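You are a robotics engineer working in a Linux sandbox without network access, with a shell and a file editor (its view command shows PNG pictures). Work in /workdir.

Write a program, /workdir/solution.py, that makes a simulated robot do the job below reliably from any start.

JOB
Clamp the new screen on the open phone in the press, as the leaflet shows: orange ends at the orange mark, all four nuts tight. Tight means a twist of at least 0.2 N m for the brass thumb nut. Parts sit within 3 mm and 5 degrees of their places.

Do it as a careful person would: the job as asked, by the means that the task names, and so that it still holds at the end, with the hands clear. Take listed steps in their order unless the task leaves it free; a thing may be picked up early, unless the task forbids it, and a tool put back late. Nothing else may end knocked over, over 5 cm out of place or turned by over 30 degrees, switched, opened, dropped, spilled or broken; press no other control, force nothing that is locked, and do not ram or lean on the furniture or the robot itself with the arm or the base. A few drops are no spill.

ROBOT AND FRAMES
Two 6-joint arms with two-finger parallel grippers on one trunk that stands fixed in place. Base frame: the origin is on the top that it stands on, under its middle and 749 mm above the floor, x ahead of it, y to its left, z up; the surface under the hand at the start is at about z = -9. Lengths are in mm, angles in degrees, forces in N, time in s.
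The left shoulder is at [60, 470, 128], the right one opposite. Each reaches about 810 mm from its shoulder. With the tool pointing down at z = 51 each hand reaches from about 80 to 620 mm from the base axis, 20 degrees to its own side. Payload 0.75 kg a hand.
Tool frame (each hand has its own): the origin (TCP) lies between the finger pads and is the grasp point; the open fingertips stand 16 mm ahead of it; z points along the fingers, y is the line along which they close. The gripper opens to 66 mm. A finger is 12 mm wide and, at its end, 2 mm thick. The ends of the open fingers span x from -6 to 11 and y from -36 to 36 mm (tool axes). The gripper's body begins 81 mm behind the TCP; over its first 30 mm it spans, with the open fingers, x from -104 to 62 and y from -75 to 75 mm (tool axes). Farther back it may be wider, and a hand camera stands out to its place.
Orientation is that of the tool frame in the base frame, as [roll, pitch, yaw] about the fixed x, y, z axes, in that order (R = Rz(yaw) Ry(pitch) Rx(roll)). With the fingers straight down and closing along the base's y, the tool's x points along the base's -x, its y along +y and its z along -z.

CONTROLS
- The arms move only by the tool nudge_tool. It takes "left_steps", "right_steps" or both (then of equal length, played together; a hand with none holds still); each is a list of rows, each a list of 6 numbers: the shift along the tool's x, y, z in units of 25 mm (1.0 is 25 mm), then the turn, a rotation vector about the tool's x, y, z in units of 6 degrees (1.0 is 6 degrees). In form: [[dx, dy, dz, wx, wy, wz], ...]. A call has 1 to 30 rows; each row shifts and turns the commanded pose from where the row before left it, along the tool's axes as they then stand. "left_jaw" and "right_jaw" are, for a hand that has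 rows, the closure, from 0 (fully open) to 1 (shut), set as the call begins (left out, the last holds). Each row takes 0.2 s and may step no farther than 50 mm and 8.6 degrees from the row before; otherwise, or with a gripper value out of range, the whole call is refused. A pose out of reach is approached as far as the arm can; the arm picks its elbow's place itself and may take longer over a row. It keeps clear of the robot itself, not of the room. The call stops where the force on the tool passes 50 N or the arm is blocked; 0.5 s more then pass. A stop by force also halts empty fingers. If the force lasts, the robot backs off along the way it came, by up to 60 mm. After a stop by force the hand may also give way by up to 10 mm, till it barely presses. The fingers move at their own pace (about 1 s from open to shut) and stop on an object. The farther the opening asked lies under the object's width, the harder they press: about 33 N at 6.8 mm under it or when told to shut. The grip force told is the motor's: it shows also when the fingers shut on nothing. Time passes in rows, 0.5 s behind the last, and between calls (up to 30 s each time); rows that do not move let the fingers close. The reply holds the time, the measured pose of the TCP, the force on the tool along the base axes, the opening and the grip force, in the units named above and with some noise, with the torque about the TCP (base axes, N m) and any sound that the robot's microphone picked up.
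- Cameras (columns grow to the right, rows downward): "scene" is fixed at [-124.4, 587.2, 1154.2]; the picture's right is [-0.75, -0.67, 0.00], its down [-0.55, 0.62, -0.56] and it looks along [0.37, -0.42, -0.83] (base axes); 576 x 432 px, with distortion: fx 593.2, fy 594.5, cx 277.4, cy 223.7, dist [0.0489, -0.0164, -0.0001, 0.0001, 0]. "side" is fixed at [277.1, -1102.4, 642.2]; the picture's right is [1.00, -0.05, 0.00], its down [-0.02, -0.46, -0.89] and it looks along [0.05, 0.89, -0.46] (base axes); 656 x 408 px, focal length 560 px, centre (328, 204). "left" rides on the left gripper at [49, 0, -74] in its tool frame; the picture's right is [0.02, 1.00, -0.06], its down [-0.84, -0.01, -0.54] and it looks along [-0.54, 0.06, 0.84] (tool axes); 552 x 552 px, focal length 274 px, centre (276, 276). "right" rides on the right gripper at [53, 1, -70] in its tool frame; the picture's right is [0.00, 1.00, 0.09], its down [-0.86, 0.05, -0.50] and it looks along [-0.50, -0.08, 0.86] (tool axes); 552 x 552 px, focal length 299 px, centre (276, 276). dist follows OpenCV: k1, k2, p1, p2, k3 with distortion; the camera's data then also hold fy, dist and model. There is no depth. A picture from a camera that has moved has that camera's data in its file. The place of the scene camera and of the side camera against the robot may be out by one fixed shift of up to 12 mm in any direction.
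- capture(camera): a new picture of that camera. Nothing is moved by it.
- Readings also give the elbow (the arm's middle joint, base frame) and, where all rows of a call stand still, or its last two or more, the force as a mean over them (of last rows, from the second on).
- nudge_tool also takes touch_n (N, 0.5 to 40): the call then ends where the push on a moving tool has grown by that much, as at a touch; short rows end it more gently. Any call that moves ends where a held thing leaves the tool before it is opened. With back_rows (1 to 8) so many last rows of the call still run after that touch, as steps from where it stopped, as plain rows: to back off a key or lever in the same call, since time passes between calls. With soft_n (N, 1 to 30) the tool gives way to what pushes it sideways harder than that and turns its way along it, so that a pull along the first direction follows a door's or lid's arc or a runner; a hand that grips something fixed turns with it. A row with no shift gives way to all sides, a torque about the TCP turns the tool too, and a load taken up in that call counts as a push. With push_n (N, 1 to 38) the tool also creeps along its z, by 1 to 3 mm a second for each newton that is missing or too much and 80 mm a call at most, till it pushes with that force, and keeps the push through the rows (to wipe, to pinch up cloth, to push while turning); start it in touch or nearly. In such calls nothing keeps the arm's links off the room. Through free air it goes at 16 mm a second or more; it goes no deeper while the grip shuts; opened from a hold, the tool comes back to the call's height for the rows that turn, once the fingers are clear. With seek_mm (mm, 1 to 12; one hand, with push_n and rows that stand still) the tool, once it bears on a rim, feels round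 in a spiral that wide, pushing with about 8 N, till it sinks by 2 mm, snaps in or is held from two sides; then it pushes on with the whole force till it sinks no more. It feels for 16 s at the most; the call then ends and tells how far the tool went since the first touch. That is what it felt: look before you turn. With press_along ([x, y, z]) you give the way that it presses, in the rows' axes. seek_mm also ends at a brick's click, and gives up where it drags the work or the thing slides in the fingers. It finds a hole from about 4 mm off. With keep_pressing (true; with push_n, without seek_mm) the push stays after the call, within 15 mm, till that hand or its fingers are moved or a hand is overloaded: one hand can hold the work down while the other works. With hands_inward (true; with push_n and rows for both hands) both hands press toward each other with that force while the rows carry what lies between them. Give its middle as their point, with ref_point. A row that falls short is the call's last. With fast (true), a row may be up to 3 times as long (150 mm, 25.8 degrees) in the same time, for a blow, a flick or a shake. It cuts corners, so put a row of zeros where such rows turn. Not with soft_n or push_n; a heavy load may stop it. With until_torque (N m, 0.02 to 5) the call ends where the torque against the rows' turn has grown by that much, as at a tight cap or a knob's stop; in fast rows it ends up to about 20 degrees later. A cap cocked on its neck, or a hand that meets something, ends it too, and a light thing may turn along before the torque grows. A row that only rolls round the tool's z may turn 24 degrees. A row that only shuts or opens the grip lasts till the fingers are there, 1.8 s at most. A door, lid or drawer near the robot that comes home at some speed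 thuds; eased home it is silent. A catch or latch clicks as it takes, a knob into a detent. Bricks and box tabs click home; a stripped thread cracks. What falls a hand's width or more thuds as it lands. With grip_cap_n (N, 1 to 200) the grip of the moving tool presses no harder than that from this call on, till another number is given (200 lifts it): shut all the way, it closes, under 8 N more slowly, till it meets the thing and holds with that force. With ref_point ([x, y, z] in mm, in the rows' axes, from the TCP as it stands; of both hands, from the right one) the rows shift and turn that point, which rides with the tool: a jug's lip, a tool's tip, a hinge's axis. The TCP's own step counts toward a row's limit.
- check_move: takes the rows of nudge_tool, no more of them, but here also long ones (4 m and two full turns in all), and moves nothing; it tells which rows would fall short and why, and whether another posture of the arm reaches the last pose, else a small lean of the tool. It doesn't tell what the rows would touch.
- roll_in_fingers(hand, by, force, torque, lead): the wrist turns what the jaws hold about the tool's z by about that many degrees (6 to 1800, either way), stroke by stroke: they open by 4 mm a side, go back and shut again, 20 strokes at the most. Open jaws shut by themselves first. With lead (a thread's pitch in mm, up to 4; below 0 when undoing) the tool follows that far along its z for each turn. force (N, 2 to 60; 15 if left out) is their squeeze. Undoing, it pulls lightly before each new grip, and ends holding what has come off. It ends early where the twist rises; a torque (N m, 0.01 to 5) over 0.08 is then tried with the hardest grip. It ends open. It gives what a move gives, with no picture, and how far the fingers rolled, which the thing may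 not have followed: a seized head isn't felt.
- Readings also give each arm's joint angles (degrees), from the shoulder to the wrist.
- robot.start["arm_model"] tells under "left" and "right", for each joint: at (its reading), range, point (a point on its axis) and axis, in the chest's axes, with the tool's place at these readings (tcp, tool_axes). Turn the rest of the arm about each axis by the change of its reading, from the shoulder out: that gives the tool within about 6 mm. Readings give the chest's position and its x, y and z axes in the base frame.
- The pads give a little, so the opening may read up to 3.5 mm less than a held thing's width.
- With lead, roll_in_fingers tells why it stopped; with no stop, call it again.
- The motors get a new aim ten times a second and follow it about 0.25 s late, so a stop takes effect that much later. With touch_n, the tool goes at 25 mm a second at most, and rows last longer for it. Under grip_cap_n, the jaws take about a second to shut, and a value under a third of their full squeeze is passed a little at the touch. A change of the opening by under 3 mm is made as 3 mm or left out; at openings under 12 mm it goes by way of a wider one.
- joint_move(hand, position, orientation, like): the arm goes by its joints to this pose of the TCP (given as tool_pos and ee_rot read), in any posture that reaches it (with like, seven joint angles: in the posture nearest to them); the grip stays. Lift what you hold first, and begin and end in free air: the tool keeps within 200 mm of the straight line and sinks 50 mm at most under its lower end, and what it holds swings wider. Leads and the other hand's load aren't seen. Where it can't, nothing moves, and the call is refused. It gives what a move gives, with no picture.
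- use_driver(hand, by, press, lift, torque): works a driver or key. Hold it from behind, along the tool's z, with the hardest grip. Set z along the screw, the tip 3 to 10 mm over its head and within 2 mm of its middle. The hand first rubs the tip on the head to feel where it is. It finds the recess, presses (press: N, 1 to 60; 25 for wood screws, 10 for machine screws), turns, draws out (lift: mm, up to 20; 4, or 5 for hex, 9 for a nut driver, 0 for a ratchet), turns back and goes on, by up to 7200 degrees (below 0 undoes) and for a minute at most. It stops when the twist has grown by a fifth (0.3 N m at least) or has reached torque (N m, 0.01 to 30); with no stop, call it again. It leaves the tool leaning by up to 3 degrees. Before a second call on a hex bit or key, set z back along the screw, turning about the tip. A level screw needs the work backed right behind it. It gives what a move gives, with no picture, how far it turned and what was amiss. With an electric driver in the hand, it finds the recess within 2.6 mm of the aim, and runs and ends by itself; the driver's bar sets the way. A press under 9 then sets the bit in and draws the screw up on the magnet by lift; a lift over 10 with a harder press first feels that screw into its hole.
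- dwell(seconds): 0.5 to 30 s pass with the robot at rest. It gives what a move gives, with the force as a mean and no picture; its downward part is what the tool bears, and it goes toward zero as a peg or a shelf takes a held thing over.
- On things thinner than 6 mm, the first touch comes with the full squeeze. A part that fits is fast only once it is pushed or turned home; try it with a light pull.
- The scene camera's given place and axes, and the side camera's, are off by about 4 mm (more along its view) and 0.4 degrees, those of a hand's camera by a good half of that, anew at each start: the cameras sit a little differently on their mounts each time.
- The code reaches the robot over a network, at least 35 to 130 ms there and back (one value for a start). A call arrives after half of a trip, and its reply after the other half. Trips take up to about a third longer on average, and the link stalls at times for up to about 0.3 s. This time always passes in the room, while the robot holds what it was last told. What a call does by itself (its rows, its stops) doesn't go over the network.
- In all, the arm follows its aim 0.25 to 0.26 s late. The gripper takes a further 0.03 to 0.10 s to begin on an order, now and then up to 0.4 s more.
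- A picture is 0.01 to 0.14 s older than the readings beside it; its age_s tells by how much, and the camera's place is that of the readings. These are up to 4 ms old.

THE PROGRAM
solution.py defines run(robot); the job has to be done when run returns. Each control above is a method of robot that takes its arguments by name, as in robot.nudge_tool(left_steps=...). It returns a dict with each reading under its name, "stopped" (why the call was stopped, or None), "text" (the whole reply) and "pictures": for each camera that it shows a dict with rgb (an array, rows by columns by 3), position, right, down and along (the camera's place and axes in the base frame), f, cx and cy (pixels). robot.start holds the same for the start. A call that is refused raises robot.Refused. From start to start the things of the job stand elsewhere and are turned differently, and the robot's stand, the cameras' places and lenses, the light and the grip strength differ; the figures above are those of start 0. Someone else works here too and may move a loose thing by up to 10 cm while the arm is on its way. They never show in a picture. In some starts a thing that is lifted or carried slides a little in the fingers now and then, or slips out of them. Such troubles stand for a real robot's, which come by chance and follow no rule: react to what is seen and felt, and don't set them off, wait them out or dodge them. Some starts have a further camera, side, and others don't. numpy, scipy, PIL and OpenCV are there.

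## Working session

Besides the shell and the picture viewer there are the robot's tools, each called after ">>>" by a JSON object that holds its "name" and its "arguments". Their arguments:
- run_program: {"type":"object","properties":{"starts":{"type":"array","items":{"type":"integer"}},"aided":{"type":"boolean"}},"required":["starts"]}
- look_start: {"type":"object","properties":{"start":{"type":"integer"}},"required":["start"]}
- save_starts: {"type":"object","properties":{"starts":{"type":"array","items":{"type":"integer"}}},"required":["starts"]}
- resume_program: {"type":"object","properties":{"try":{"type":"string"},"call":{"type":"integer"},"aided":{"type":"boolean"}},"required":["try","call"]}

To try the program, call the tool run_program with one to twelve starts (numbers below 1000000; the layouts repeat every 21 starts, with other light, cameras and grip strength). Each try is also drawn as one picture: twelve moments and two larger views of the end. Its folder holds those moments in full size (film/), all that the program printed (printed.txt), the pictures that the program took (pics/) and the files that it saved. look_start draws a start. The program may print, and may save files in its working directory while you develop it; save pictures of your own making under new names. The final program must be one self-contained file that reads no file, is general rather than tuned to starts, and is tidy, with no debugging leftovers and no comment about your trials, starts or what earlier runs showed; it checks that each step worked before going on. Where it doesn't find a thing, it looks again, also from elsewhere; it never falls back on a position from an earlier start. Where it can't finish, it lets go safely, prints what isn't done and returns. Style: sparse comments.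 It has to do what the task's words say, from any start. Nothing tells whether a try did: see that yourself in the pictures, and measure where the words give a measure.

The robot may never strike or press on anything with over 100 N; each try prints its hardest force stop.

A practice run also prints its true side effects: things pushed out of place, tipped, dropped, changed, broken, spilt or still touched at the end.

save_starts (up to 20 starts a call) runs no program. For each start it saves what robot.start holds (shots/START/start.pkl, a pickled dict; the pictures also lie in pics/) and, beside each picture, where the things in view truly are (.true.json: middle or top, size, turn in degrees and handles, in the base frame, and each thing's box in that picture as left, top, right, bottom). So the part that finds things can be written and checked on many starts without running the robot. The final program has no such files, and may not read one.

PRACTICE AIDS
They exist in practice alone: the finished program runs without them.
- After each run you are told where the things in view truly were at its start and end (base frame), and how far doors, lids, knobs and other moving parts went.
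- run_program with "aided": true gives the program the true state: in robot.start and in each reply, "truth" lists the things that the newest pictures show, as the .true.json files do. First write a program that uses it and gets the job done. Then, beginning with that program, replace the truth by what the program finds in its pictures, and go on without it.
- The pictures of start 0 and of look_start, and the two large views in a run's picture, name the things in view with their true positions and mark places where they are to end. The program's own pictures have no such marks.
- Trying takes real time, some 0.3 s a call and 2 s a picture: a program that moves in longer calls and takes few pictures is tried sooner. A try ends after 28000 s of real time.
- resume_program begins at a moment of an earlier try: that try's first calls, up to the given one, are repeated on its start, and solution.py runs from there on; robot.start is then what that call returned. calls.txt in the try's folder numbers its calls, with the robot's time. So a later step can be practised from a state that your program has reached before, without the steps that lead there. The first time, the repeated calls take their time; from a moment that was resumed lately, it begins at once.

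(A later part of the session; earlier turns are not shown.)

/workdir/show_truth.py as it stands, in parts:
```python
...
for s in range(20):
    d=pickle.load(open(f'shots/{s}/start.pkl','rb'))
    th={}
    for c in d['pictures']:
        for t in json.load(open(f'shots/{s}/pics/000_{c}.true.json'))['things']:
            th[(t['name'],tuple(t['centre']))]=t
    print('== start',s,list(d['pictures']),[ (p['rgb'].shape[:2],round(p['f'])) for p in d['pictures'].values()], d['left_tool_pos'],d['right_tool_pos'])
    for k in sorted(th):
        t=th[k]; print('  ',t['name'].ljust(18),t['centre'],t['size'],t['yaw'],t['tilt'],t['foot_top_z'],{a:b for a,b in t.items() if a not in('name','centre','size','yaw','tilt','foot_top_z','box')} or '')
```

```bash
cd /workdir; cat > lay.py <<'E'
import json,sys,pickle,cv2,numpy as np
def things(s):
    d=pickle.load(open(f'shots/{s}/start.pkl','rb'))
    th={}
    for c in d['pictures']:
        for t in json.load(open(f'shots/{s}/pics/000_{c}.true.json'))['things']:
            th[(t['name'],tuple(t['centre']))]=t
    return d,list(th.values())
col={'press base':(128,128,128),'blue end nest':(255,0,0),'red bed block':(0,0,255),'open phone body':(0,100,100),'new screen':(100,0,100),'green rubber pad':(0,200,0),'pressure plate':(200,200,0),'black cross bar':(0,0,0),'brass thumb nut':(0,180,255)}
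if __name__=='__main__':
  ims=[]
  for s in range(24):
    d,th=things(s)
    im=np.full((260,380,3),255,np.uint8)
    P=lambda x,y:(int(200-y*.3),int(235-x*.3))
    for t in th:
        a=np.radians(t['yaw']);c=np.array(t['centre'][:2]);u=np.array([np.cos(a),np.sin(a)])*t['size'][0]/2;v=np.array([-np.sin(a),np.cos(a)])*t['size'][1]/2
        cv2.polylines(im,[np.array([P(*p) for p in(c+u+v,c+u-v,c-u-v,c-u+v)])],True,col.get(t['name'],(200,200,200)),1,cv2.LINE_AA)
        if t['name'] in('press base','new screen','open phone body'): cv2.circle(im,P(*(c+u)),3,(0,100,255),-1)
    for y in(470,-470): cv2.circle(im,P(60,y),20,(0,0,0))
    for h in('left','right'): cv2.drawMarker(im,P(*d[h+'_tool_pos'][:2]),(255,0,255),markerSize=8)
    cv2.putText(im,str(s),(5,20),0,.6,(0,0,0));cv2.rectangle(im,(0,0),(379,259),(0,0,0))
    ims.append(im)
  cv2.imwrite('v/a.png',np.vstack([np.hstack(ims[i*4:i*4+4]) for i in range(6)]))
  for s in range(40):
    d,th=things(s)
    b=[t for t in th if t['name']=='press base'][0]
    print(s,len([t for t in th if t['name'] in col]),'side' in d['pictures'],b['centre'],b['size'][0],b['yaw'],b['foot_top_z'][0],[t['name'] for t in th if t['tilt']],[round(d['pictures'][h]['f']) for h in('left','right')],d['pictures']['left']['rgb'].shape[:2],[round(x) for x in d['left_ee_rot']+d['right_ee_rot']],'dist' in d['pictures']['left'],d['arm_model']['left']['point'][1],d['chest position'][2])
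E
python3 lay.py
```

```text
0 14 True [345.0, -33.0, 23.0] 180.0 -67.0 -9.0 [] [274, 299] (552, 552) [179, -1, 180, -179, -1, -180] False [60.0, 470.0, 0.0] 128.2
1 14 True [293.0, 77.0, 25.0] 175.0 93.0 -6.0 [] [289, 249] (552, 552) [180, -1, -180, -180, -1, 180] False [60.0, 470.0, 0.0] 127.9
2 14 True [293.0, -19.0, 30.0] 193.0 -97.0 -4.0 [] [255, 287] (552, 552) [179, -1, 180, -179, -1, -179] False [60.0, 470.0, 0.0] 128.0
3 14 True [343.0, 36.0, 26.0] 174.0 -88.0 -4.0 [] [274, 239] (552, 552) [180, -1, -180, -179, -1, -179] False [60.0, 470.0, 0.0] 128.1
4 14 True [244.0, 12.0, 27.0] 169.0 -77.0 -2.0 [] [266, 298] (552, 552) [179, -1, -180, -179, -1, -179] False [60.0, 470.0, 0.0] 128.1
5 14 True [235.0, 20.0, 23.0] 185.0 13.0 -9.0 [] [268, 245] (552, 552) [180, -1, 180, -180, -1, 180] False [60.0, 470.0, 0.0] 128.1
6 14 True [290.0, -45.0, 22.0] 182.0 -88.0 -10.0 ['frame glue carton'] [247, 276] (552, 552) [179, -1, 180, -179, -1, -180] False [60.0, 470.0, 0.0] 128.0
7 14 True [272.0, 36.0, 27.0] 182.0 -152.0 -5.0 ['frame glue carton'] [292, 277] (552, 552) [179, -1, 180, -179, -1, -179] False [60.0, 470.0, 0.0] 128.1
8 14 True [280.0, 91.0, 25.0] 177.0 -81.0 -6.0 [] [286, 261] (552, 552) [180, -1, -180, -180, -1, -180] False [60.0, 470.0, 0.0] 128.1
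9 14 True [320.0, 12.0, 32.0] 185.0 -88.0 -1.0 [] [280, 252] (552, 552) [179, -1, 180, -179, -1, -179] False [60.0, 470.0, 0.0] 128.0
10 14 True [369.0, -19.0, 33.0] 193.0 -95.0 -1.0 ['frame glue carton'] [244, 254] (552, 552) [180, -1, 180, -179, -1, -179] False [60.0, 470.0, 0.0] 127.9
11 14 True [304.0, -51.0, 31.0] 191.0 -175.0 -3.0 [] [281, 242] (552, 552) [180, -1, -180, -179, -1, -179] False [60.0, 470.0, 0.0] 128.1
12 14 True [178.0, -32.0, 26.0] 191.0 -72.0 -8.0 [] [256, 279] (552, 552) [179, -1, 180, -179, -1, -179] False [60.0, 470.0, 0.0] 128.1
13 14 True [256.0, 83.0, 30.0] 187.0 169.0 -3.0 [] [288, 262] (552, 552) [179, -1, 180, -179, -1, -179] False [60.0, 470.0, 0.0] 127.9
14 14 True [334.0, 92.0, 26.0] 195.0 -94.0 -8.0 [] [248, 284] (552, 552) [180, -1, -180, -179, -1, -180] False [60.0, 470.0, 0.0] 128.0
15 14 True [356.0, 127.0, 28.0] 187.0 -115.0 -5.0 [] [270, 266] (552, 552) [180, -1, 180, -180, -1, -179] False [60.0, 470.0, 0.0] 128.2
16 14 True [369.0, -11.0, 30.0] 190.0 -86.0 -4.0 [] [273, 300] (552, 552) [179, -1, 180, -179, -1, -180] False [60.0, 470.0, 0.0] 127.9
17 14 True [243.0, -20.0, 24.0] 184.0 179.0 -8.0 ['frame glue carton'] [247, 281] (552, 552) [180, -1, 180, -179, -1, -180] False [60.0, 470.0, 0.0] 128.0
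18 14 True [377.0, -42.0, 32.0] 188.0 -84.0 -1.0 [] [259, 250] (552, 552) [179, -1, 180, -179, -1, -180] False [60.0, 470.0, 0.0] 128.0
19 14 True [263.0, 58.0, 26.0] 175.0 -122.0 -4.0 [] [299, 270] (552, 552) [179, -1, 180, -179, -1, -180] False [60.0, 470.0, 0.0] 128.1
20 14 True [333.0, -24.0, 24.0] 181.0 -87.0 -8.0 [] [290, 264] (552, 552) [179, -1, 180, -179, -1, -180] False [60.0, 470.0, 0.0] 128.0
21 14 True [345.0, -33.0, 23.0] 180.0 -67.0 -9.0 [] [301, 294] (552, 552) [179, -1, 180, -179, -1, -180] False [60.0, 470.0, 0.0] 127.9
22 14 True [293.0, 77.0, 25.0] 175.0 93.0 -6.0 [] [271, 274] (552, 552) [179, -1, -180, -179, -1, -179] False [60.0, 470.0, 0.0] 128.0
23 14 True [293.0, -19.0, 30.0] 193.0 -97.0 -4.0 [] [301, 268] (552, 552) [179, -1, 180, -179, -1, -179] False [60.0, 470.0, 0.0] 128.0
24 14 True [343.0, 36.0, 26.0] 174.0 -88.0 -4.0 [] [264, 263] (552, 552) [180, -1, -180, 180, -1, -180] False [60.0, 470.0, 0.0] 128.2
25 14 True [244.0, 12.0, 27.0] 169.0 -77.0 -2.0 [] [266, 293] (552, 552) [179, -1, -180, -179, -1, -179] False [60.0, 470.0, 0.0] 128.0
26 14 True [235.0, 20.0, 23.0] 185.0 13.0 -9.0 [] [289, 296] (552, 552) [179, -1, 180, -179, -1, -179] False [60.0, 470.0, 0.0] 128.1
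27 14 True [290.0, -45.0, 22.0] 182.0 -88.0 -10.0 [] [291, 293] (552, 552) [179, -1, 180, -179, -1, -180] False [60.0, 470.0, 0.0] 127.9
28 14 True [272.0, 36.0, 27.0] 182.0 -152.0 -5.0 [] [252, 246] (552, 552) [179, -1, 180, -179, -1, -180] False [60.0, 470.0, 0.0] 127.9
29 14 True [280.0, 91.0, 25.0] 177.0 -81.0 -6.0 [] [257, 258] (552, 552) [180, -1, 180, -180, -1, -180] False [60.0, 470.0, 0.0] 128.0
30 14 True [320.0, 12.0, 32.0] 185.0 -88.0 -1.0 [] [250, 254] (552, 552) [179, -1, 180, -179, -1, -180] False [60.0, 470.0, 0.0] 128.2
31 14 True [369.0, -19.0, 33.0] 193.0 -95.0 -1.0 ['frame glue carton'] [286, 291] (552, 552) [179, -1, 180, -179, -1, -179] False [60.0, 470.0, 0.0] 127.9
32 14 True [304.0, -51.0, 31.0] 191.0 -175.0 -3.0 [] [273, 269] (552, 552) [179, -1, -180, -179, -1, -179] False [60.0, 470.0, 0.0] 128.1
33 14 True [178.0, -32.0, 26.0] 191.0 -72.0 -8.0 [] [241, 256] (552, 552) [179, -1, 180, -179, -1, -179] False [60.0, 470.0, 0.0] 128.0
34 14 True [256.0, 83.0, 30.0] 187.0 169.0 -3.0 [] [249, 269] (552, 552) [180, -1, -180, -180, -1, -179] False [60.0, 470.0, 0.0] 128.1
35 14 True [334.0, 92.0, 26.0] 195.0 -94.0 -8.0 [] [259, 289] (552, 552) [180, -1, 180, -179, -1, -179] False [60.0, 470.0, 0.0] 128.2
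36 14 True [356.0, 127.0, 28.0] 187.0 -115.0 -5.0 [] [262, 243] (552, 552) [180, -1, -180, -180, -1, -179] False [60.0, 470.0, 0.0] 127.9
37 14 True [369.0, -11.0, 30.0] 190.0 -86.0 -4.0 ['frame glue carton'] [245, 253] (552, 552) [180, -1, -180, -179, -1, -180] False [60.0, 470.0, 0.0] 127.9
38 14 True [243.0, -20.0, 24.0] 184.0 179.0 -8.0 ['frame glue carton'] [259, 295] (552, 552) [180, -1, 180, -179, -1, -180] False [60.0, 470.0, 0.0] 128.1
39 14 True [377.0, -42.0, 32.0] 188.0 -84.0 -1.0 [] [253, 268] (552, 552) [179, -1, 180, -179, -1, -180] False [60.0, 470.0, 0.0] 128.0
```

View /workdir/v/a.png

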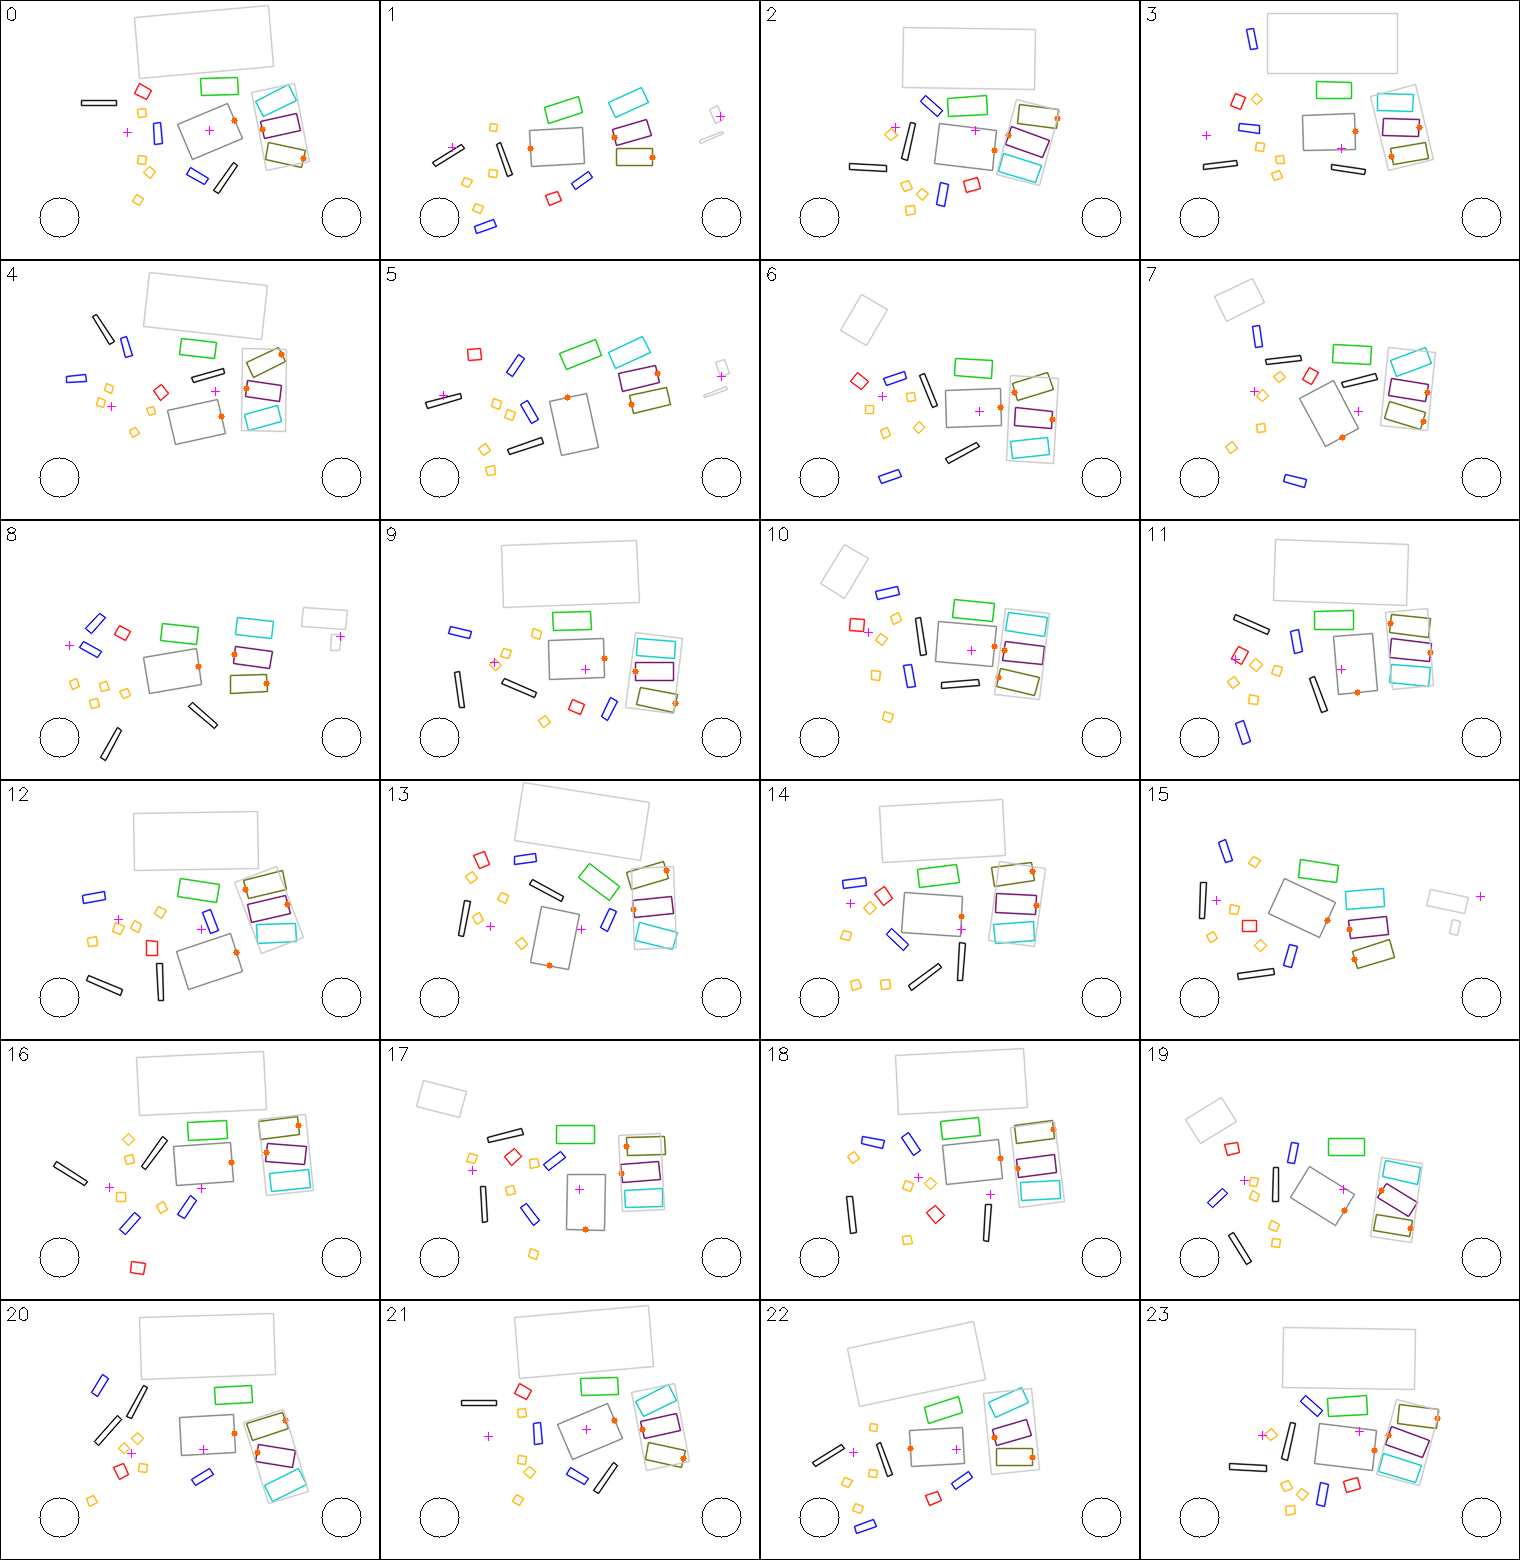

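```bash
cd /workdir; cat > xlib.py <<'E'
import numpy as np, cv2, pickle, time
from scipy.spatial.transform import Rotation as Rot
np.set_printoptions(precision=2, suppress=True, linewidth=160)
def rv(v): return Rot.from_rotvec(np.asarray(v,float),degrees=True).as_matrix()
def vr(R): return Rot.from_matrix(R).as_rotvec(degrees=True)
def down(yaw=0,pitch=0):
    # yaw: direction the camera looks; pitch>0 tilts fingers forward
    return rv([0,0,yaw])@rv([0,-pitch,0])@np.diag([-1.,1,-1])
class Arm:
    def __init__(s,robot,h):
        s.r=robot;s.h=h;s.read(robot.start);s.cp=s.p.copy();s.cR=s.R.copy()
    def read(s,o):
        h=s.h;s.o=o;s.p=np.array(o[h+'_tool_pos']);s.R=Rot.from_euler('xyz',o[h+'_ee_rot'],degrees=True).as_matrix()
        s.F=np.array(o[h+'_wrist_force']);s.w=o[h+'_gripper_width'];s.q=np.array(o[h+'_joint angles'])
    def go(s,p,R=None,step=30,hold=0,jaw=None,**kw):
        p=np.array(p,float);R=s.cR if R is None else R
        w=vr(s.cR.T@R);n=max(1,int(np.ceil(np.linalg.norm(p-s.cp)/step)),int(np.ceil(np.linalg.norm(w)/8)))
        rows=[];Rk=s.cR
        for k in range(n):
            rows.append(list(Rk.T@(p-s.cp)/n/25)+list(w/n/6));Rk=Rk@rv(w/n)
        rows+=[[0]*6]*hold
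        if jaw is not None: kw[s.h+'_jaw']=jaw
        for i in range(0,len(rows),30):
            s.read(s.r.nudge_tool(**{s.h+'_steps':[[float(x) for x in r] for r in rows[i:i+30]]},**kw))
        s.cp=p;s.cR=R
        print(s.h,'t',s.o['time_s'],'cmd',p,'err',s.p-p,vr(s.R@R.T),'F',s.F,'w',s.w,s.o['stopped'] or '', list(s.o['pictures']))
        return s.o
    def pic(s): 
        o=s.r.capture(camera=s.h); LOG.append(o); return o
LOG=[]
E
cat xlib.py > solution.py; cat >> solution.py <<'E'
def run(robot):
    R=Arm(robot,'right');L=Arm(robot,'left')
    print([a for a in dir(robot) if not a.startswith('_')])
    for i in range(3): R.go(R.cp)
    print(R.o['text'])
    R.go([430,-20,260],down(0,25));o=R.pic();print(o['text'],o.keys())
    R.go([500,60,260],down(0,45));R.pic()
    R.go([500,-90,260],down(0,45));R.pic()
    R.go([345,-33,130],down(23,0));R.pic()
    R.go([280,-60,130],down(23,-30));R.pic()
    R.go([340,-268,100],down(0,-10));R.pic()
    R.go([300,-400,200],down(0,0))
    L.go([345,141,60],down(0,0));L.pic()
    L.go([338,150,60],down(-90,0));L.pic()
    L.go([338,135,60],down(90,0));L.pic()
    L.go([415,194,45],down(0,0));L.pic()
    L.go([480,190,45],down(0,0));L.pic()
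    L.go([445,337,60],down(0,0));o=L.pic()
    print(o['truth'])
    pickle.dump(LOG,open('log.pkl','wb'))
E
```

```text
(no output)
```

>>> {"name": "run_program", "arguments": {"starts": [0], "aided": true}}

```text
start 0: the program ran to its end; ended at 30 s after 28 calls; force stops 0; side effects: none; picture: runs/003_start0/film.png
truly, at the start (base frame, mm): press base middle [345.0, -33.0, 23.0], turned -67.0 degrees; blue end nest middle [196.0, 8.0, 5.0], turned 150.0 degrees; blue end nest middle [338.0, 141.0, 5.0], turned -86.0 degrees; red bed block middle [477.0, 190.0, -5.0], turned -119.0 degrees; open phone body middle [267.0, -284.0, 5.0], turned -102.0 degrees; new screen middle [364.0, -268.0, 3.0], turned 102.0 degrees; green rubber pad middle [494.0, -65.0, -5.0], turned -88.0 degrees; pressure plate middle [447.0, -253.0, 5.0], turned -63.0 degrees; black cross bar middle [190.0, -86.0, -5.0], turned -125.0 degrees; black cross bar middle [441.0, 337.0, -5.0], turned 180.0 degrees; brass thumb nut middle [209.0, 168.0, -2.0], turned 140.0 degrees; brass thumb nut middle [116.0, 207.0, -2.0], turned 150.0 degrees; brass thumb nut middle [251.0, 194.0, -2.0], turned -6.0 degrees; brass thumb nut middle [406.0, 194.0, -2.0], turned -175.0 degrees; leaflet middle [643.0, -13.0, 132.0], turned -85.0 degrees; ribbed rest middle [360.0, -269.0, -4.0], turned -79.0 degrees
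truly, at the end (base frame, mm): press base middle [345.0, -33.0, 23.0], turned -67.0 degrees; blue end nest middle [196.0, 8.0, 5.0], turned 150.0 degrees; blue end nest middle [338.0, 141.0, 5.0], turned -86.0 degrees; red bed block middle [477.0, 190.0, -5.0], turned -119.0 degrees; open phone body middle [267.0, -284.0, 5.0], turned -102.0 degrees; new screen middle [364.0, -268.0, 3.0], turned 102.0 degrees; green rubber pad middle [494.0, -65.0, -5.0], turned -88.0 degrees; pressure plate middle [447.0, -253.0, 5.0], turned -63.0 degrees; black cross bar middle [190.0, -86.0, -5.0], turned -125.0 degrees; black cross bar middle [441.0, 337.0, -5.0], turned 180.0 degrees; brass thumb nut middle [209.0, 168.0, -2.0], turned 140.0 degrees; brass thumb nut middle [116.0, 207.0, -2.0], turned 150.0 degrees; brass thumb nut middle [251.0, 194.0, -2.0], turned -6.0 degrees; brass thumb nut middle [406.0, 194.0, -2.0], turned -175.0 degrees; frame glue carton middle [578.0, 358.0, 27.0], turned -123.0 degrees; silver shield can middle [275.0, -501.0, 4.0], turned -78.0 degrees
.9  2.1] [-0.2  0.2  0.2] F [-4.3  2.8 -0.2] w 66.0  []
left t 27.8 cmd [480. 190.  45.] err [-4.2 -1.4  0.2] [0.2 0.2 0.1] F [-5.   3.3 -0.2] w 66.0  []
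left t 29.6 cmd [445. 337.  60.] err [-0.9 -2.1 -4.2] [0.2 0.8 0.2] F [ 4.8 -3.  -1.6] w 66.0  []
[{'name': 'press base', 'centre': [345.0, -33.0, 23.0], 'size': [180.0, 124.0, 63.0], 'yaw': -67.0, 'tilt': 0, 'foot_top_z': [-9.0, 54.0]}, {'name': 'blue end nest', 'centre': [196.0, 8.0, 5.0], 'size': [25.0, 70.0, 29.0], 'yaw': 150.0, 'tilt': 0, 'foot_top_z': [-9.0, 20.0]}, {'name': 'blue end nest', 'centre': [338.0, 141.0, 5.0], 'size': [25.0, 70.0, 29.0], 'yaw': -86.0, 'tilt': 0, 'foot_top_z': [-9.0, 20.0]}, {'name': 'red bed block', 'centre': [477.0, 190.0, -5.0], 'size': [44.0, 36.0, 8.0], 'yaw': -119.0, 'tilt': 0, 'foot_top_z': [-9.0, -1.0]}, {'name': 'open phone body', 'centre': [267.0, -284.0, 5.0], 'size': [124.0, 58.0, 7.0], 'yaw': -102.0, 'tilt': 0, 'foot_top_z': [2.0, 9.0]}, {'name': 'new screen', 'centre': [364.0, -268.0, 3.0], 'size': [124.0, 58.0, 3.0], 'yaw': 102.0, 'tilt': 0, 'foot_top_z': [2.0, 4.0]}, {'name': 'green rubber pad', 'centre': [494.0, -65.0, -5.0], 'size': [123.0, 57.0, 8.0], 'yaw': -88.0, 'tilt': 0, 'foot_top_z': [-9.0, -1.0]}, {'name': 'pressure plate', 'centre': [447.0, -253.0, 5.0], 'size': [123.0, 57.0, 6.0], 'yaw': -63.0, 'tilt': 0, 'foot_top_z': [2.0, 8.0]}, {'name': 'black cross bar', 'centre': [190.0, -86.0, -5.0], 'size': [18.0, 116.0, 9.0], 'yaw': -125.0, 'tilt': 0, 'foot_top_z': [-9.0, 0.0]}, {'name': 'black cross bar', 'centre': [441.0, 337.0, -5.0], 'size': [18.0, 116.0, 9.0], 'yaw': 180.0, 'tilt': 0, 'foot_top_z': [-9.0, 0.0]}, {'name': 'brass thumb nut', 'centre': [209.0, 168.0, -2.0], 'size': [27.0, 27.0, 14.0], 'yaw': 140.0, 'tilt': 0, 'foot_top_z': [-9.0, 5.0]}, {'name': 'brass thumb nut', 'centre': [116.0, 207.0, -2.0], 'size': [27.0, 27.0, 14.0], 'yaw': 150.0, 'tilt': 0, 'foot_top_z': [-9.0, 5.0]}, {'name': 'brass thumb nut',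 'centre': [251.0, 194.0, -2.0], 'size': [27.0, 27.0, 14.0], 'yaw': -6.0, 'tilt': 0, 'foot_top_z': [-9.0, 5.0]}, {'name': 'brass thumb nut', 'centre': [406.0, 194.0, -2.0], 'size': [27.0, 27.0, 14.0], 'yaw': -175.0, 'tilt': 0, 'foot_top_z': [-9.0, 5.0]}, {'name': 'frame glue carton', 'centre': [578.0, 358.0, 27.0], 'size': [146.0, 97.0, 73.0], 'yaw': -123.0, 'tilt': 0, 'foot_top_z': [-9.0, 64.0]}, {'name': 'silver shield can', 'centre': [275.0, -501.0, 4.0], 'size': [17.0, 17.0, 3.0], 'yaw': -78.0, 'tilt': 0, 'foot_top_z': [3.0, 6.0]}]
```

```bash
cd /workdir; ls runs/003_start0 runs/003_start0/pics; cut -c1-400 runs/003_start0/printed.txt | grep -v "^left_\|^right_\|^chest\|^\[{"; head -5 runs/003_start0/calls.txt | cut -c1-200
cat > mont.py <<'E'
import sys,cv2,numpy as np,glob
def mont(files,cols,scale,out='v/a.png',flip=True):
    ims=[]
    for f in files:
        im=cv2.imread(f) if isinstance(f,str) else f
        if flip: im=im[::-1,::-1]
        im=cv2.resize(im,None,fx=scale,fy=scale,interpolation=cv2.INTER_CUBIC if scale>1 else cv2.INTER_AREA)
        if isinstance(f,str): cv2.putText(im,f.split('/')[-1][:-4],(4,16),0,.5,(0,255,255),1)
        ims.append(im)
    while len(ims)%cols: ims.append(ims[0]*0)
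    cv2.imwrite(out,np.vstack([np.hstack(ims[i:i+cols]) for i in range(0,len(ims),cols)]))
if __name__=='__main__': mont(sys.argv[3:],int(sys.argv[1]),float(sys.argv[2]))
E
python3 mont.py 2 1.7 $(ls runs/003_start0/pics/*right.png | sed -n 3,4p)
```

```text
runs/003_start0:
calls.txt
film
film.png
log.pkl
pics
printed.txt
solution.py

runs/003_start0/pics:
000_left.json
000_left.png
000_right.json
000_right.png
000_scene.json
000_scene.png
000_side.json
000_side.png
005_right.json
005_right.png
007_right.json
007_right.png
010_right.json
010_right.png
012_right.json
012_right.png
014_right.json
014_right.png
017_right.json
017_right.png
020_left.json
020_left.png
023_left.json
023_left.png
026_left.json
026_left.png
028_left.json
028_left.png
030_left.json
030_left.png
033_left.json
033_left.png
['Refused', 'start']
right t 0.8 cmd [349.  -33.2 200.7] err [0.  0.3 0. ] [-0.   0.1  0.1] F [0.4 1.1 0.2] w 66.0  []
right t 1.6 cmd [349.  -33.2 200.7] err [0.  0.3 0. ] [-0.   0.1  0.1] F [0.5 0.9 0.7] w 66.0  []
right t 2.3 cmd [349.  -33.2 200.7] err [0.  0.3 0. ] [-0.   0.1  0.1] F [1.1 1.3 1.3] w 66.0  []
time_s: 2.3
right joints allow a turn about the tool's z of: [120.0, -230.0]
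right t 3.3 cmd [430. -20. 260.] err [-45.7 -11.1 -31.6] [-0.26 15.2  -0.29] F [-2.4 -5.  -1. ] w 66.0  []
taken dict_keys(['stopped', 'text', 'taken', 'truth', 'pictures'])
right t 4.1 cmd [500.  60. 260.] err [-114.6  -89.6  -32.5] [-0.45 34.2  -0.58] F [-2.2 -2.7 -0.8] w 66.0  []
right t 5.9 cmd [500. -90. 260.] err [-114.3  -84.9  -36.4] [-0.66 34.4  -0.23] F [4.4 4.5 2.9] w 66.0  []
right t 8.1 cmd [345. -33. 130.] err [-157.9  -88.7   80.2] [ 0.   33.17 -0.45] F [0.2 0.8 2.7] w 66.0  []
right t 9.6 cmd [280. -60. 130.] err [-147.   -89.4  114.7] [ 0.32 32.91  0.17] F [0.6 1.2 1.5] w 66.0  []
right t 11.8 cmd [ 340. -268.  100.] err [-175.8  -87.3   87.2] [ 0.12 34.2   0.35] F [2.7 2.3 1.1] w 66.0  []
right t 13.4 cmd [ 300. -400.  200.] err [-119.2  -56.8   60.9] [ 0.35 36.8   0.48] F [-0.7  1.3 -2.9] w 66.0  []
left t 15.2 cmd [345. 141.  60.] err [0.  3.8 1.4] [0.4 0.3 0.1] F [-3.4  4.8 -0.2] w 66.0  []
left t 18.2 cmd [338. 150.  60.] err [ 1.6  0.3 -5.9] [0.4 0.4 0.5] F [ 4.3 -4.4 -1. ] w 66.0  []
left t 23.5 cmd [338. 135.  60.] err [1.5 3.1 0.8] [ 0.3 -0.2 -0. ] F [-3.4  3.6 -0.1] w 66.0  []
left t 26.5 cmd [415. 194.  45.] err [-3.9 -0.9  2.1] [-0.2  0.2  0.2] F [-4.3  2.8 -0.2] w 66.0  []
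left t 27.8 cmd [480. 190.  45.] err [-4.2 -1.4  0.2] [0.2 0.2 0.1] F [-5.   3.3 -0.2] w 66.0  []
left t 29.6 cmd [445. 337.  60.] err [-0.9 -2.1 -4.2] [0.2 0.8 0.2] F [ 4.8 -3.  -1.6] w 66.0  []
1 0.8 s nudge_tool
2 1.6 s nudge_tool
3 2.3 s nudge_tool
4 3.3 s nudge_tool
5 3.4 s capture
```

View /workdir/v/a.png

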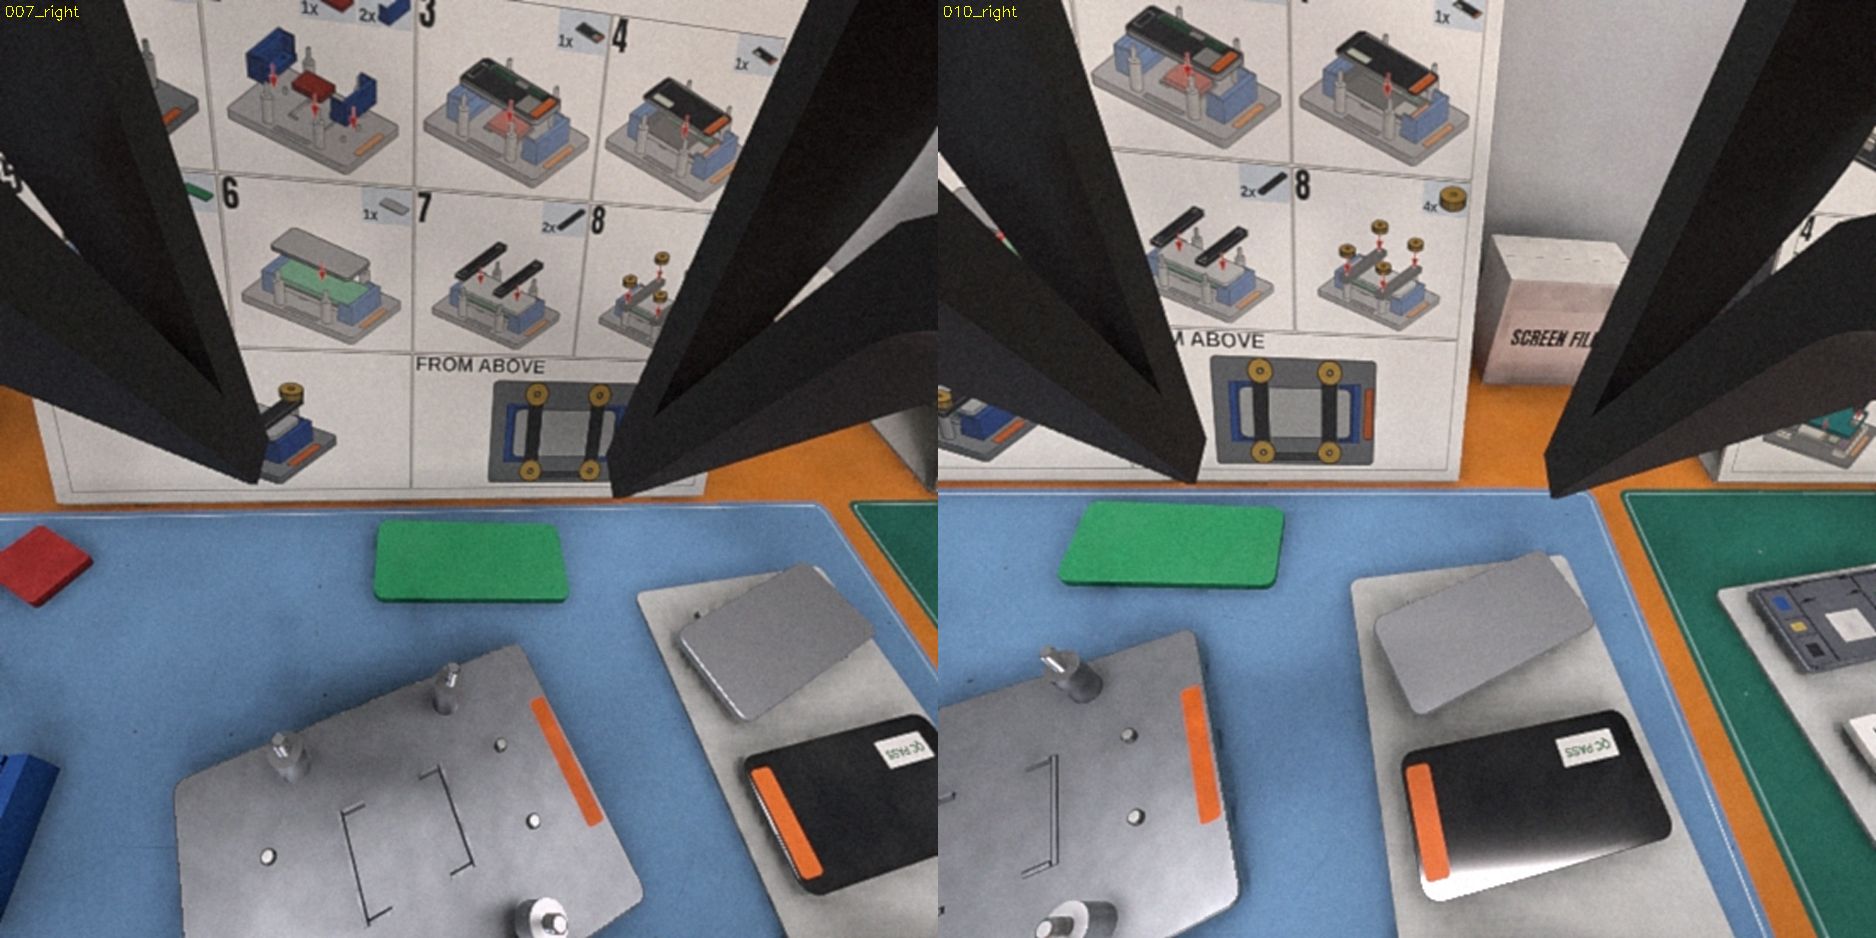

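```bash
cd /workdir; python3 mont.py 3 1.0 $(ls runs/003_start0/pics/*left.png | sed -n 2,7p)
```

```text
(no output)
```

View /workdir/v/a.png

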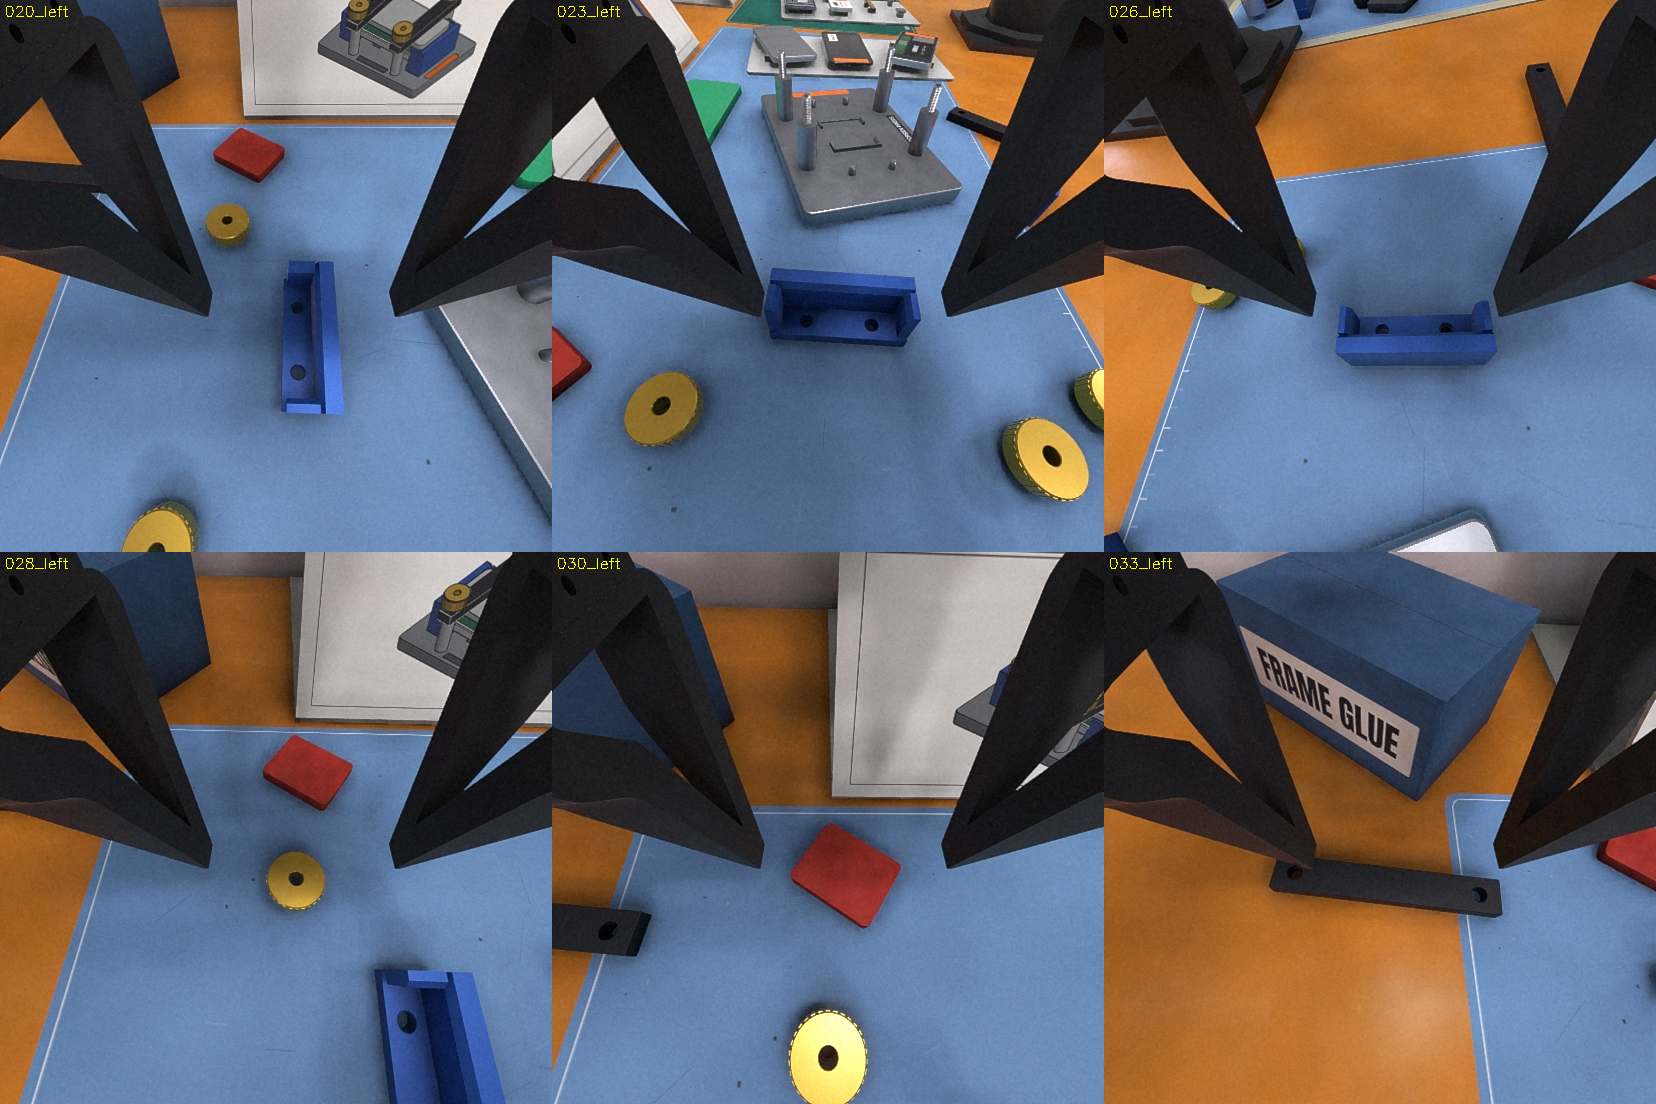

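```bash
cd /workdir; cat > kin.py <<'E'
import numpy as np
from scipy.spatial.transform import Rotation as Rot
np.set_printoptions(precision=2, suppress=True, linewidth=170)
def rv(v): return Rot.from_rotvec(np.asarray(v,float),degrees=True).as_matrix()
def vr(R): return Rot.from_matrix(R).as_rotvec(degrees=True)
def down(yaw=0,pitch=0): return rv([0,0,yaw])@rv([0,-pitch,0])@np.diag([-1.,1,-1])
R0=np.array([[0,0,1.],[0,1,0],[-1,0,0]])
SG={'left':-1,'right':1}
UP=np.array([59.55,0,300]);FORE=300.;TOOL=199.8
def fk(h,q):
    s=SG[h];S=np.array([60,-470.*s,128])
    R=rv([0,0,s*q[0]])@rv([0,q[1],0]);p=S+R@UP
    R=R@rv([0,q[2]-90,0]);p=p+R[:,0]*FORE
    R=R@rv([s*q[3],0,0])@rv([0,q[4],0])@rv([s*q[5],0,0])
    return p+R[:,0]*TOOL,R@R0
def ik(h,p,R):
    s=SG[h];S=np.array([60,-470.*s,128])
    w=p-R[:,2]*TOOL-S
    a=np.degrees(np.arctan2(w[1],w[0]));r=np.hypot(w[0],w[1]);d=np.linalg.norm(w);U=np.linalg.norm(UP);off=np.degrees(np.arctan2(UP[0],UP[2]))
    c=(d*d-U*U-FORE**2)/(2*U*FORE)
    if abs(c)>1: return None
    e=np.arccos(c)
    q2=np.degrees(np.arctan2(r,w[2])-np.arctan2(FORE*np.sin(e),U+FORE*np.cos(e)))-off
    q3=np.degrees(e)+off
    M=(rv([0,0,a])@rv([0,q2+q3-90,0])).T@R@R0.T
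    x=Rot.from_matrix(M).as_euler('XYX',degrees=True)
    return np.array([s*a,q2,q3,s*x[0],x[1],s*x[2]])
def rd(o,h):
    return np.array(o[h+'_tool_pos']),Rot.from_euler('xyz',o[h+'_ee_rot'],degrees=True).as_matrix(),np.delete(np.array(o[h+'_joint angles']),2)
E
python3 - <<'E'
from kin import *
import pickle
E=[]
for s in range(40):
    d=pickle.load(open(f'shots/{s}/start.pkl','rb'))
    for h in SG:
        p,R,q=rd(d,h);q2=np.delete(d['arm_model'][h]['at'],2);P,Q=fk(h,q2)
        c=d['pictures'][h];C=np.array([c['right'],c['down'],c['along']]).T
        E.append(np.r_[P-p,vr(Q@R.T),ik(h,p,R)-q2,R.T@(c['position']-p),vr(R.T@C@np.linalg.inv(rv([0,-30,0])@rv([0,0,90])))])
E=np.array(E);print(E.mean(0));print(E.std(0));print(E.min(0));print(E.max(0))
E
cat kin.py > xlib.py; cat >> xlib.py <<'E'
import pickle,time,cv2
LOG=[]
class Arm:
    def __init__(s,robot,h):
        s.r=robot;s.h=h;s.read(robot.start);s.cp=s.p.copy();s.cR=s.R.copy()
    def read(s,o):
        h=s.h;s.o=o;s.p,s.R,s.q=rd(o,h)
        s.F=np.array(o[h+'_wrist_force']);s.w=o[h+'_gripper_width']
    def rep(s,tag):
        qc=ik(s.h,s.cp,s.cR)
        extra=[l for l in s.o['text'].split('\n') if not l.startswith(('left_','right_','chest','time_s')) and 'joints allow' not in l]
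        print(s.h[0],tag,s.o['time_s'],s.cp,'err',s.p-s.cp,'dq',None if qc is None else s.q-qc,'F',s.F,'w',s.w,s.o['stopped'] or '',extra or '')
        LOG.append(dict(kind=tag,h=s.h,cp=s.cp,cR=s.cR,o={k:v for k,v in s.o.items() if k!='pictures'}))
    def jm(s,p,R):
        p=np.array(p,float);q=ik(s.h,p,R)
        assert q is not None,p
        s.read(s.r.joint_move(hand=s.h,position=p.tolist(),orientation=Rot.from_matrix(R).as_euler('xyz',degrees=True).tolist(),like=np.insert(q,2,0).tolist()))
        s.cp=p;s.cR=R;s.rep('jm')
    def go(s,p,R=None,step=30,hold=0,jaw=None,**kw):
        p=np.array(p,float);R=s.cR if R is None else R
        w=vr(s.cR.T@R);n=max(1,int(np.ceil(np.linalg.norm(p-s.cp)/step)),int(np.ceil(np.linalg.norm(w)/8)))
        rows=[];Rk=s.cR
        for k in range(n):
            rows.append(list(Rk.T@(p-s.cp)/n/25)+list(w/n/6));Rk=Rk@rv(w/n)
        rows+=[[0]*6]*hold
        if jaw is not None: kw[s.h+'_jaw']=jaw
        for i in range(0,len(rows),30):
            s.read(s.r.nudge_tool(**{s.h+'_steps':[[float(x) for x in r] for r in rows[i:i+30]]},**kw))
        s.cp=p;s.cR=R;s.rep('go')
        return s.o
    def pic(s):
        o=s.r.capture(camera=s.h); LOG.append(dict(kind='pic',h=s.h,pic=o['pictures'][s.h],truth=o.get('truth'),o={k:v for k,v in s.o.items() if k!='pictures'})); return o
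E
cat xlib.py > solution.py; cat >> solution.py <<'E'
def run(robot):
    R=Arm(robot,'right');L=Arm(robot,'left')
    print(robot.check_move(right_steps=[[1,0,0,0,0,0]]))
    print(robot.check_move(right_steps=[[-1,0,0,0,0,0]]*6)['text'])
    R.jm([300,-100,150],down(30));R.go(R.cp);R.go(R.cp,hold=10)
    for i in range(8): R.go(R.cp+[2,0,0])
    for i in range(8): R.go(R.cp-[2,0,0])
    for i in range(6): R.go(R.cp-[0,0,2])
    for i in range(8): R.go(R.cp+[0,0,2])
    for i in range(6): R.jm(R.cp+[0,2,0],R.cR)
    for i in range(6): R.jm(R.cp-[0,2,0],R.cR)
    R.read(robot.dwell(seconds=5));R.rep('dw')
    R.go(R.cp+[0,0,-40]);R.go(R.cp);R.go(R.cp+[0,0,40]);R.go(R.cp)
    pickle.dump(LOG,open('log.pkl','wb'))
E
```

```text
[ -0.09   0.04  -0.08  -0.01   0.05  -0.     0.01  -0.03   0.04  -0.03  -0.04   0.05  50.12  -0.22 -73.65   0.63  -5.55   0.06]
[0.12 0.12 0.11 0.03 0.03 0.06 0.02 0.12 0.24 0.03 0.13 0.03 3.13 4.95 1.8  2.82 2.67 4.4 ]
[ -0.5   -0.27  -0.36  -0.05  -0.01  -0.1   -0.06  -0.74  -0.3   -0.08  -0.81  -0.03  43.58  -8.79 -76.95  -6.02  -9.97  -8.89]
[  0.13   0.31   0.3    0.05   0.1    0.12   0.05   0.15   1.47   0.05   0.18   0.13  55.6    8.97 -70.41   5.74  -0.15   9.33]
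```

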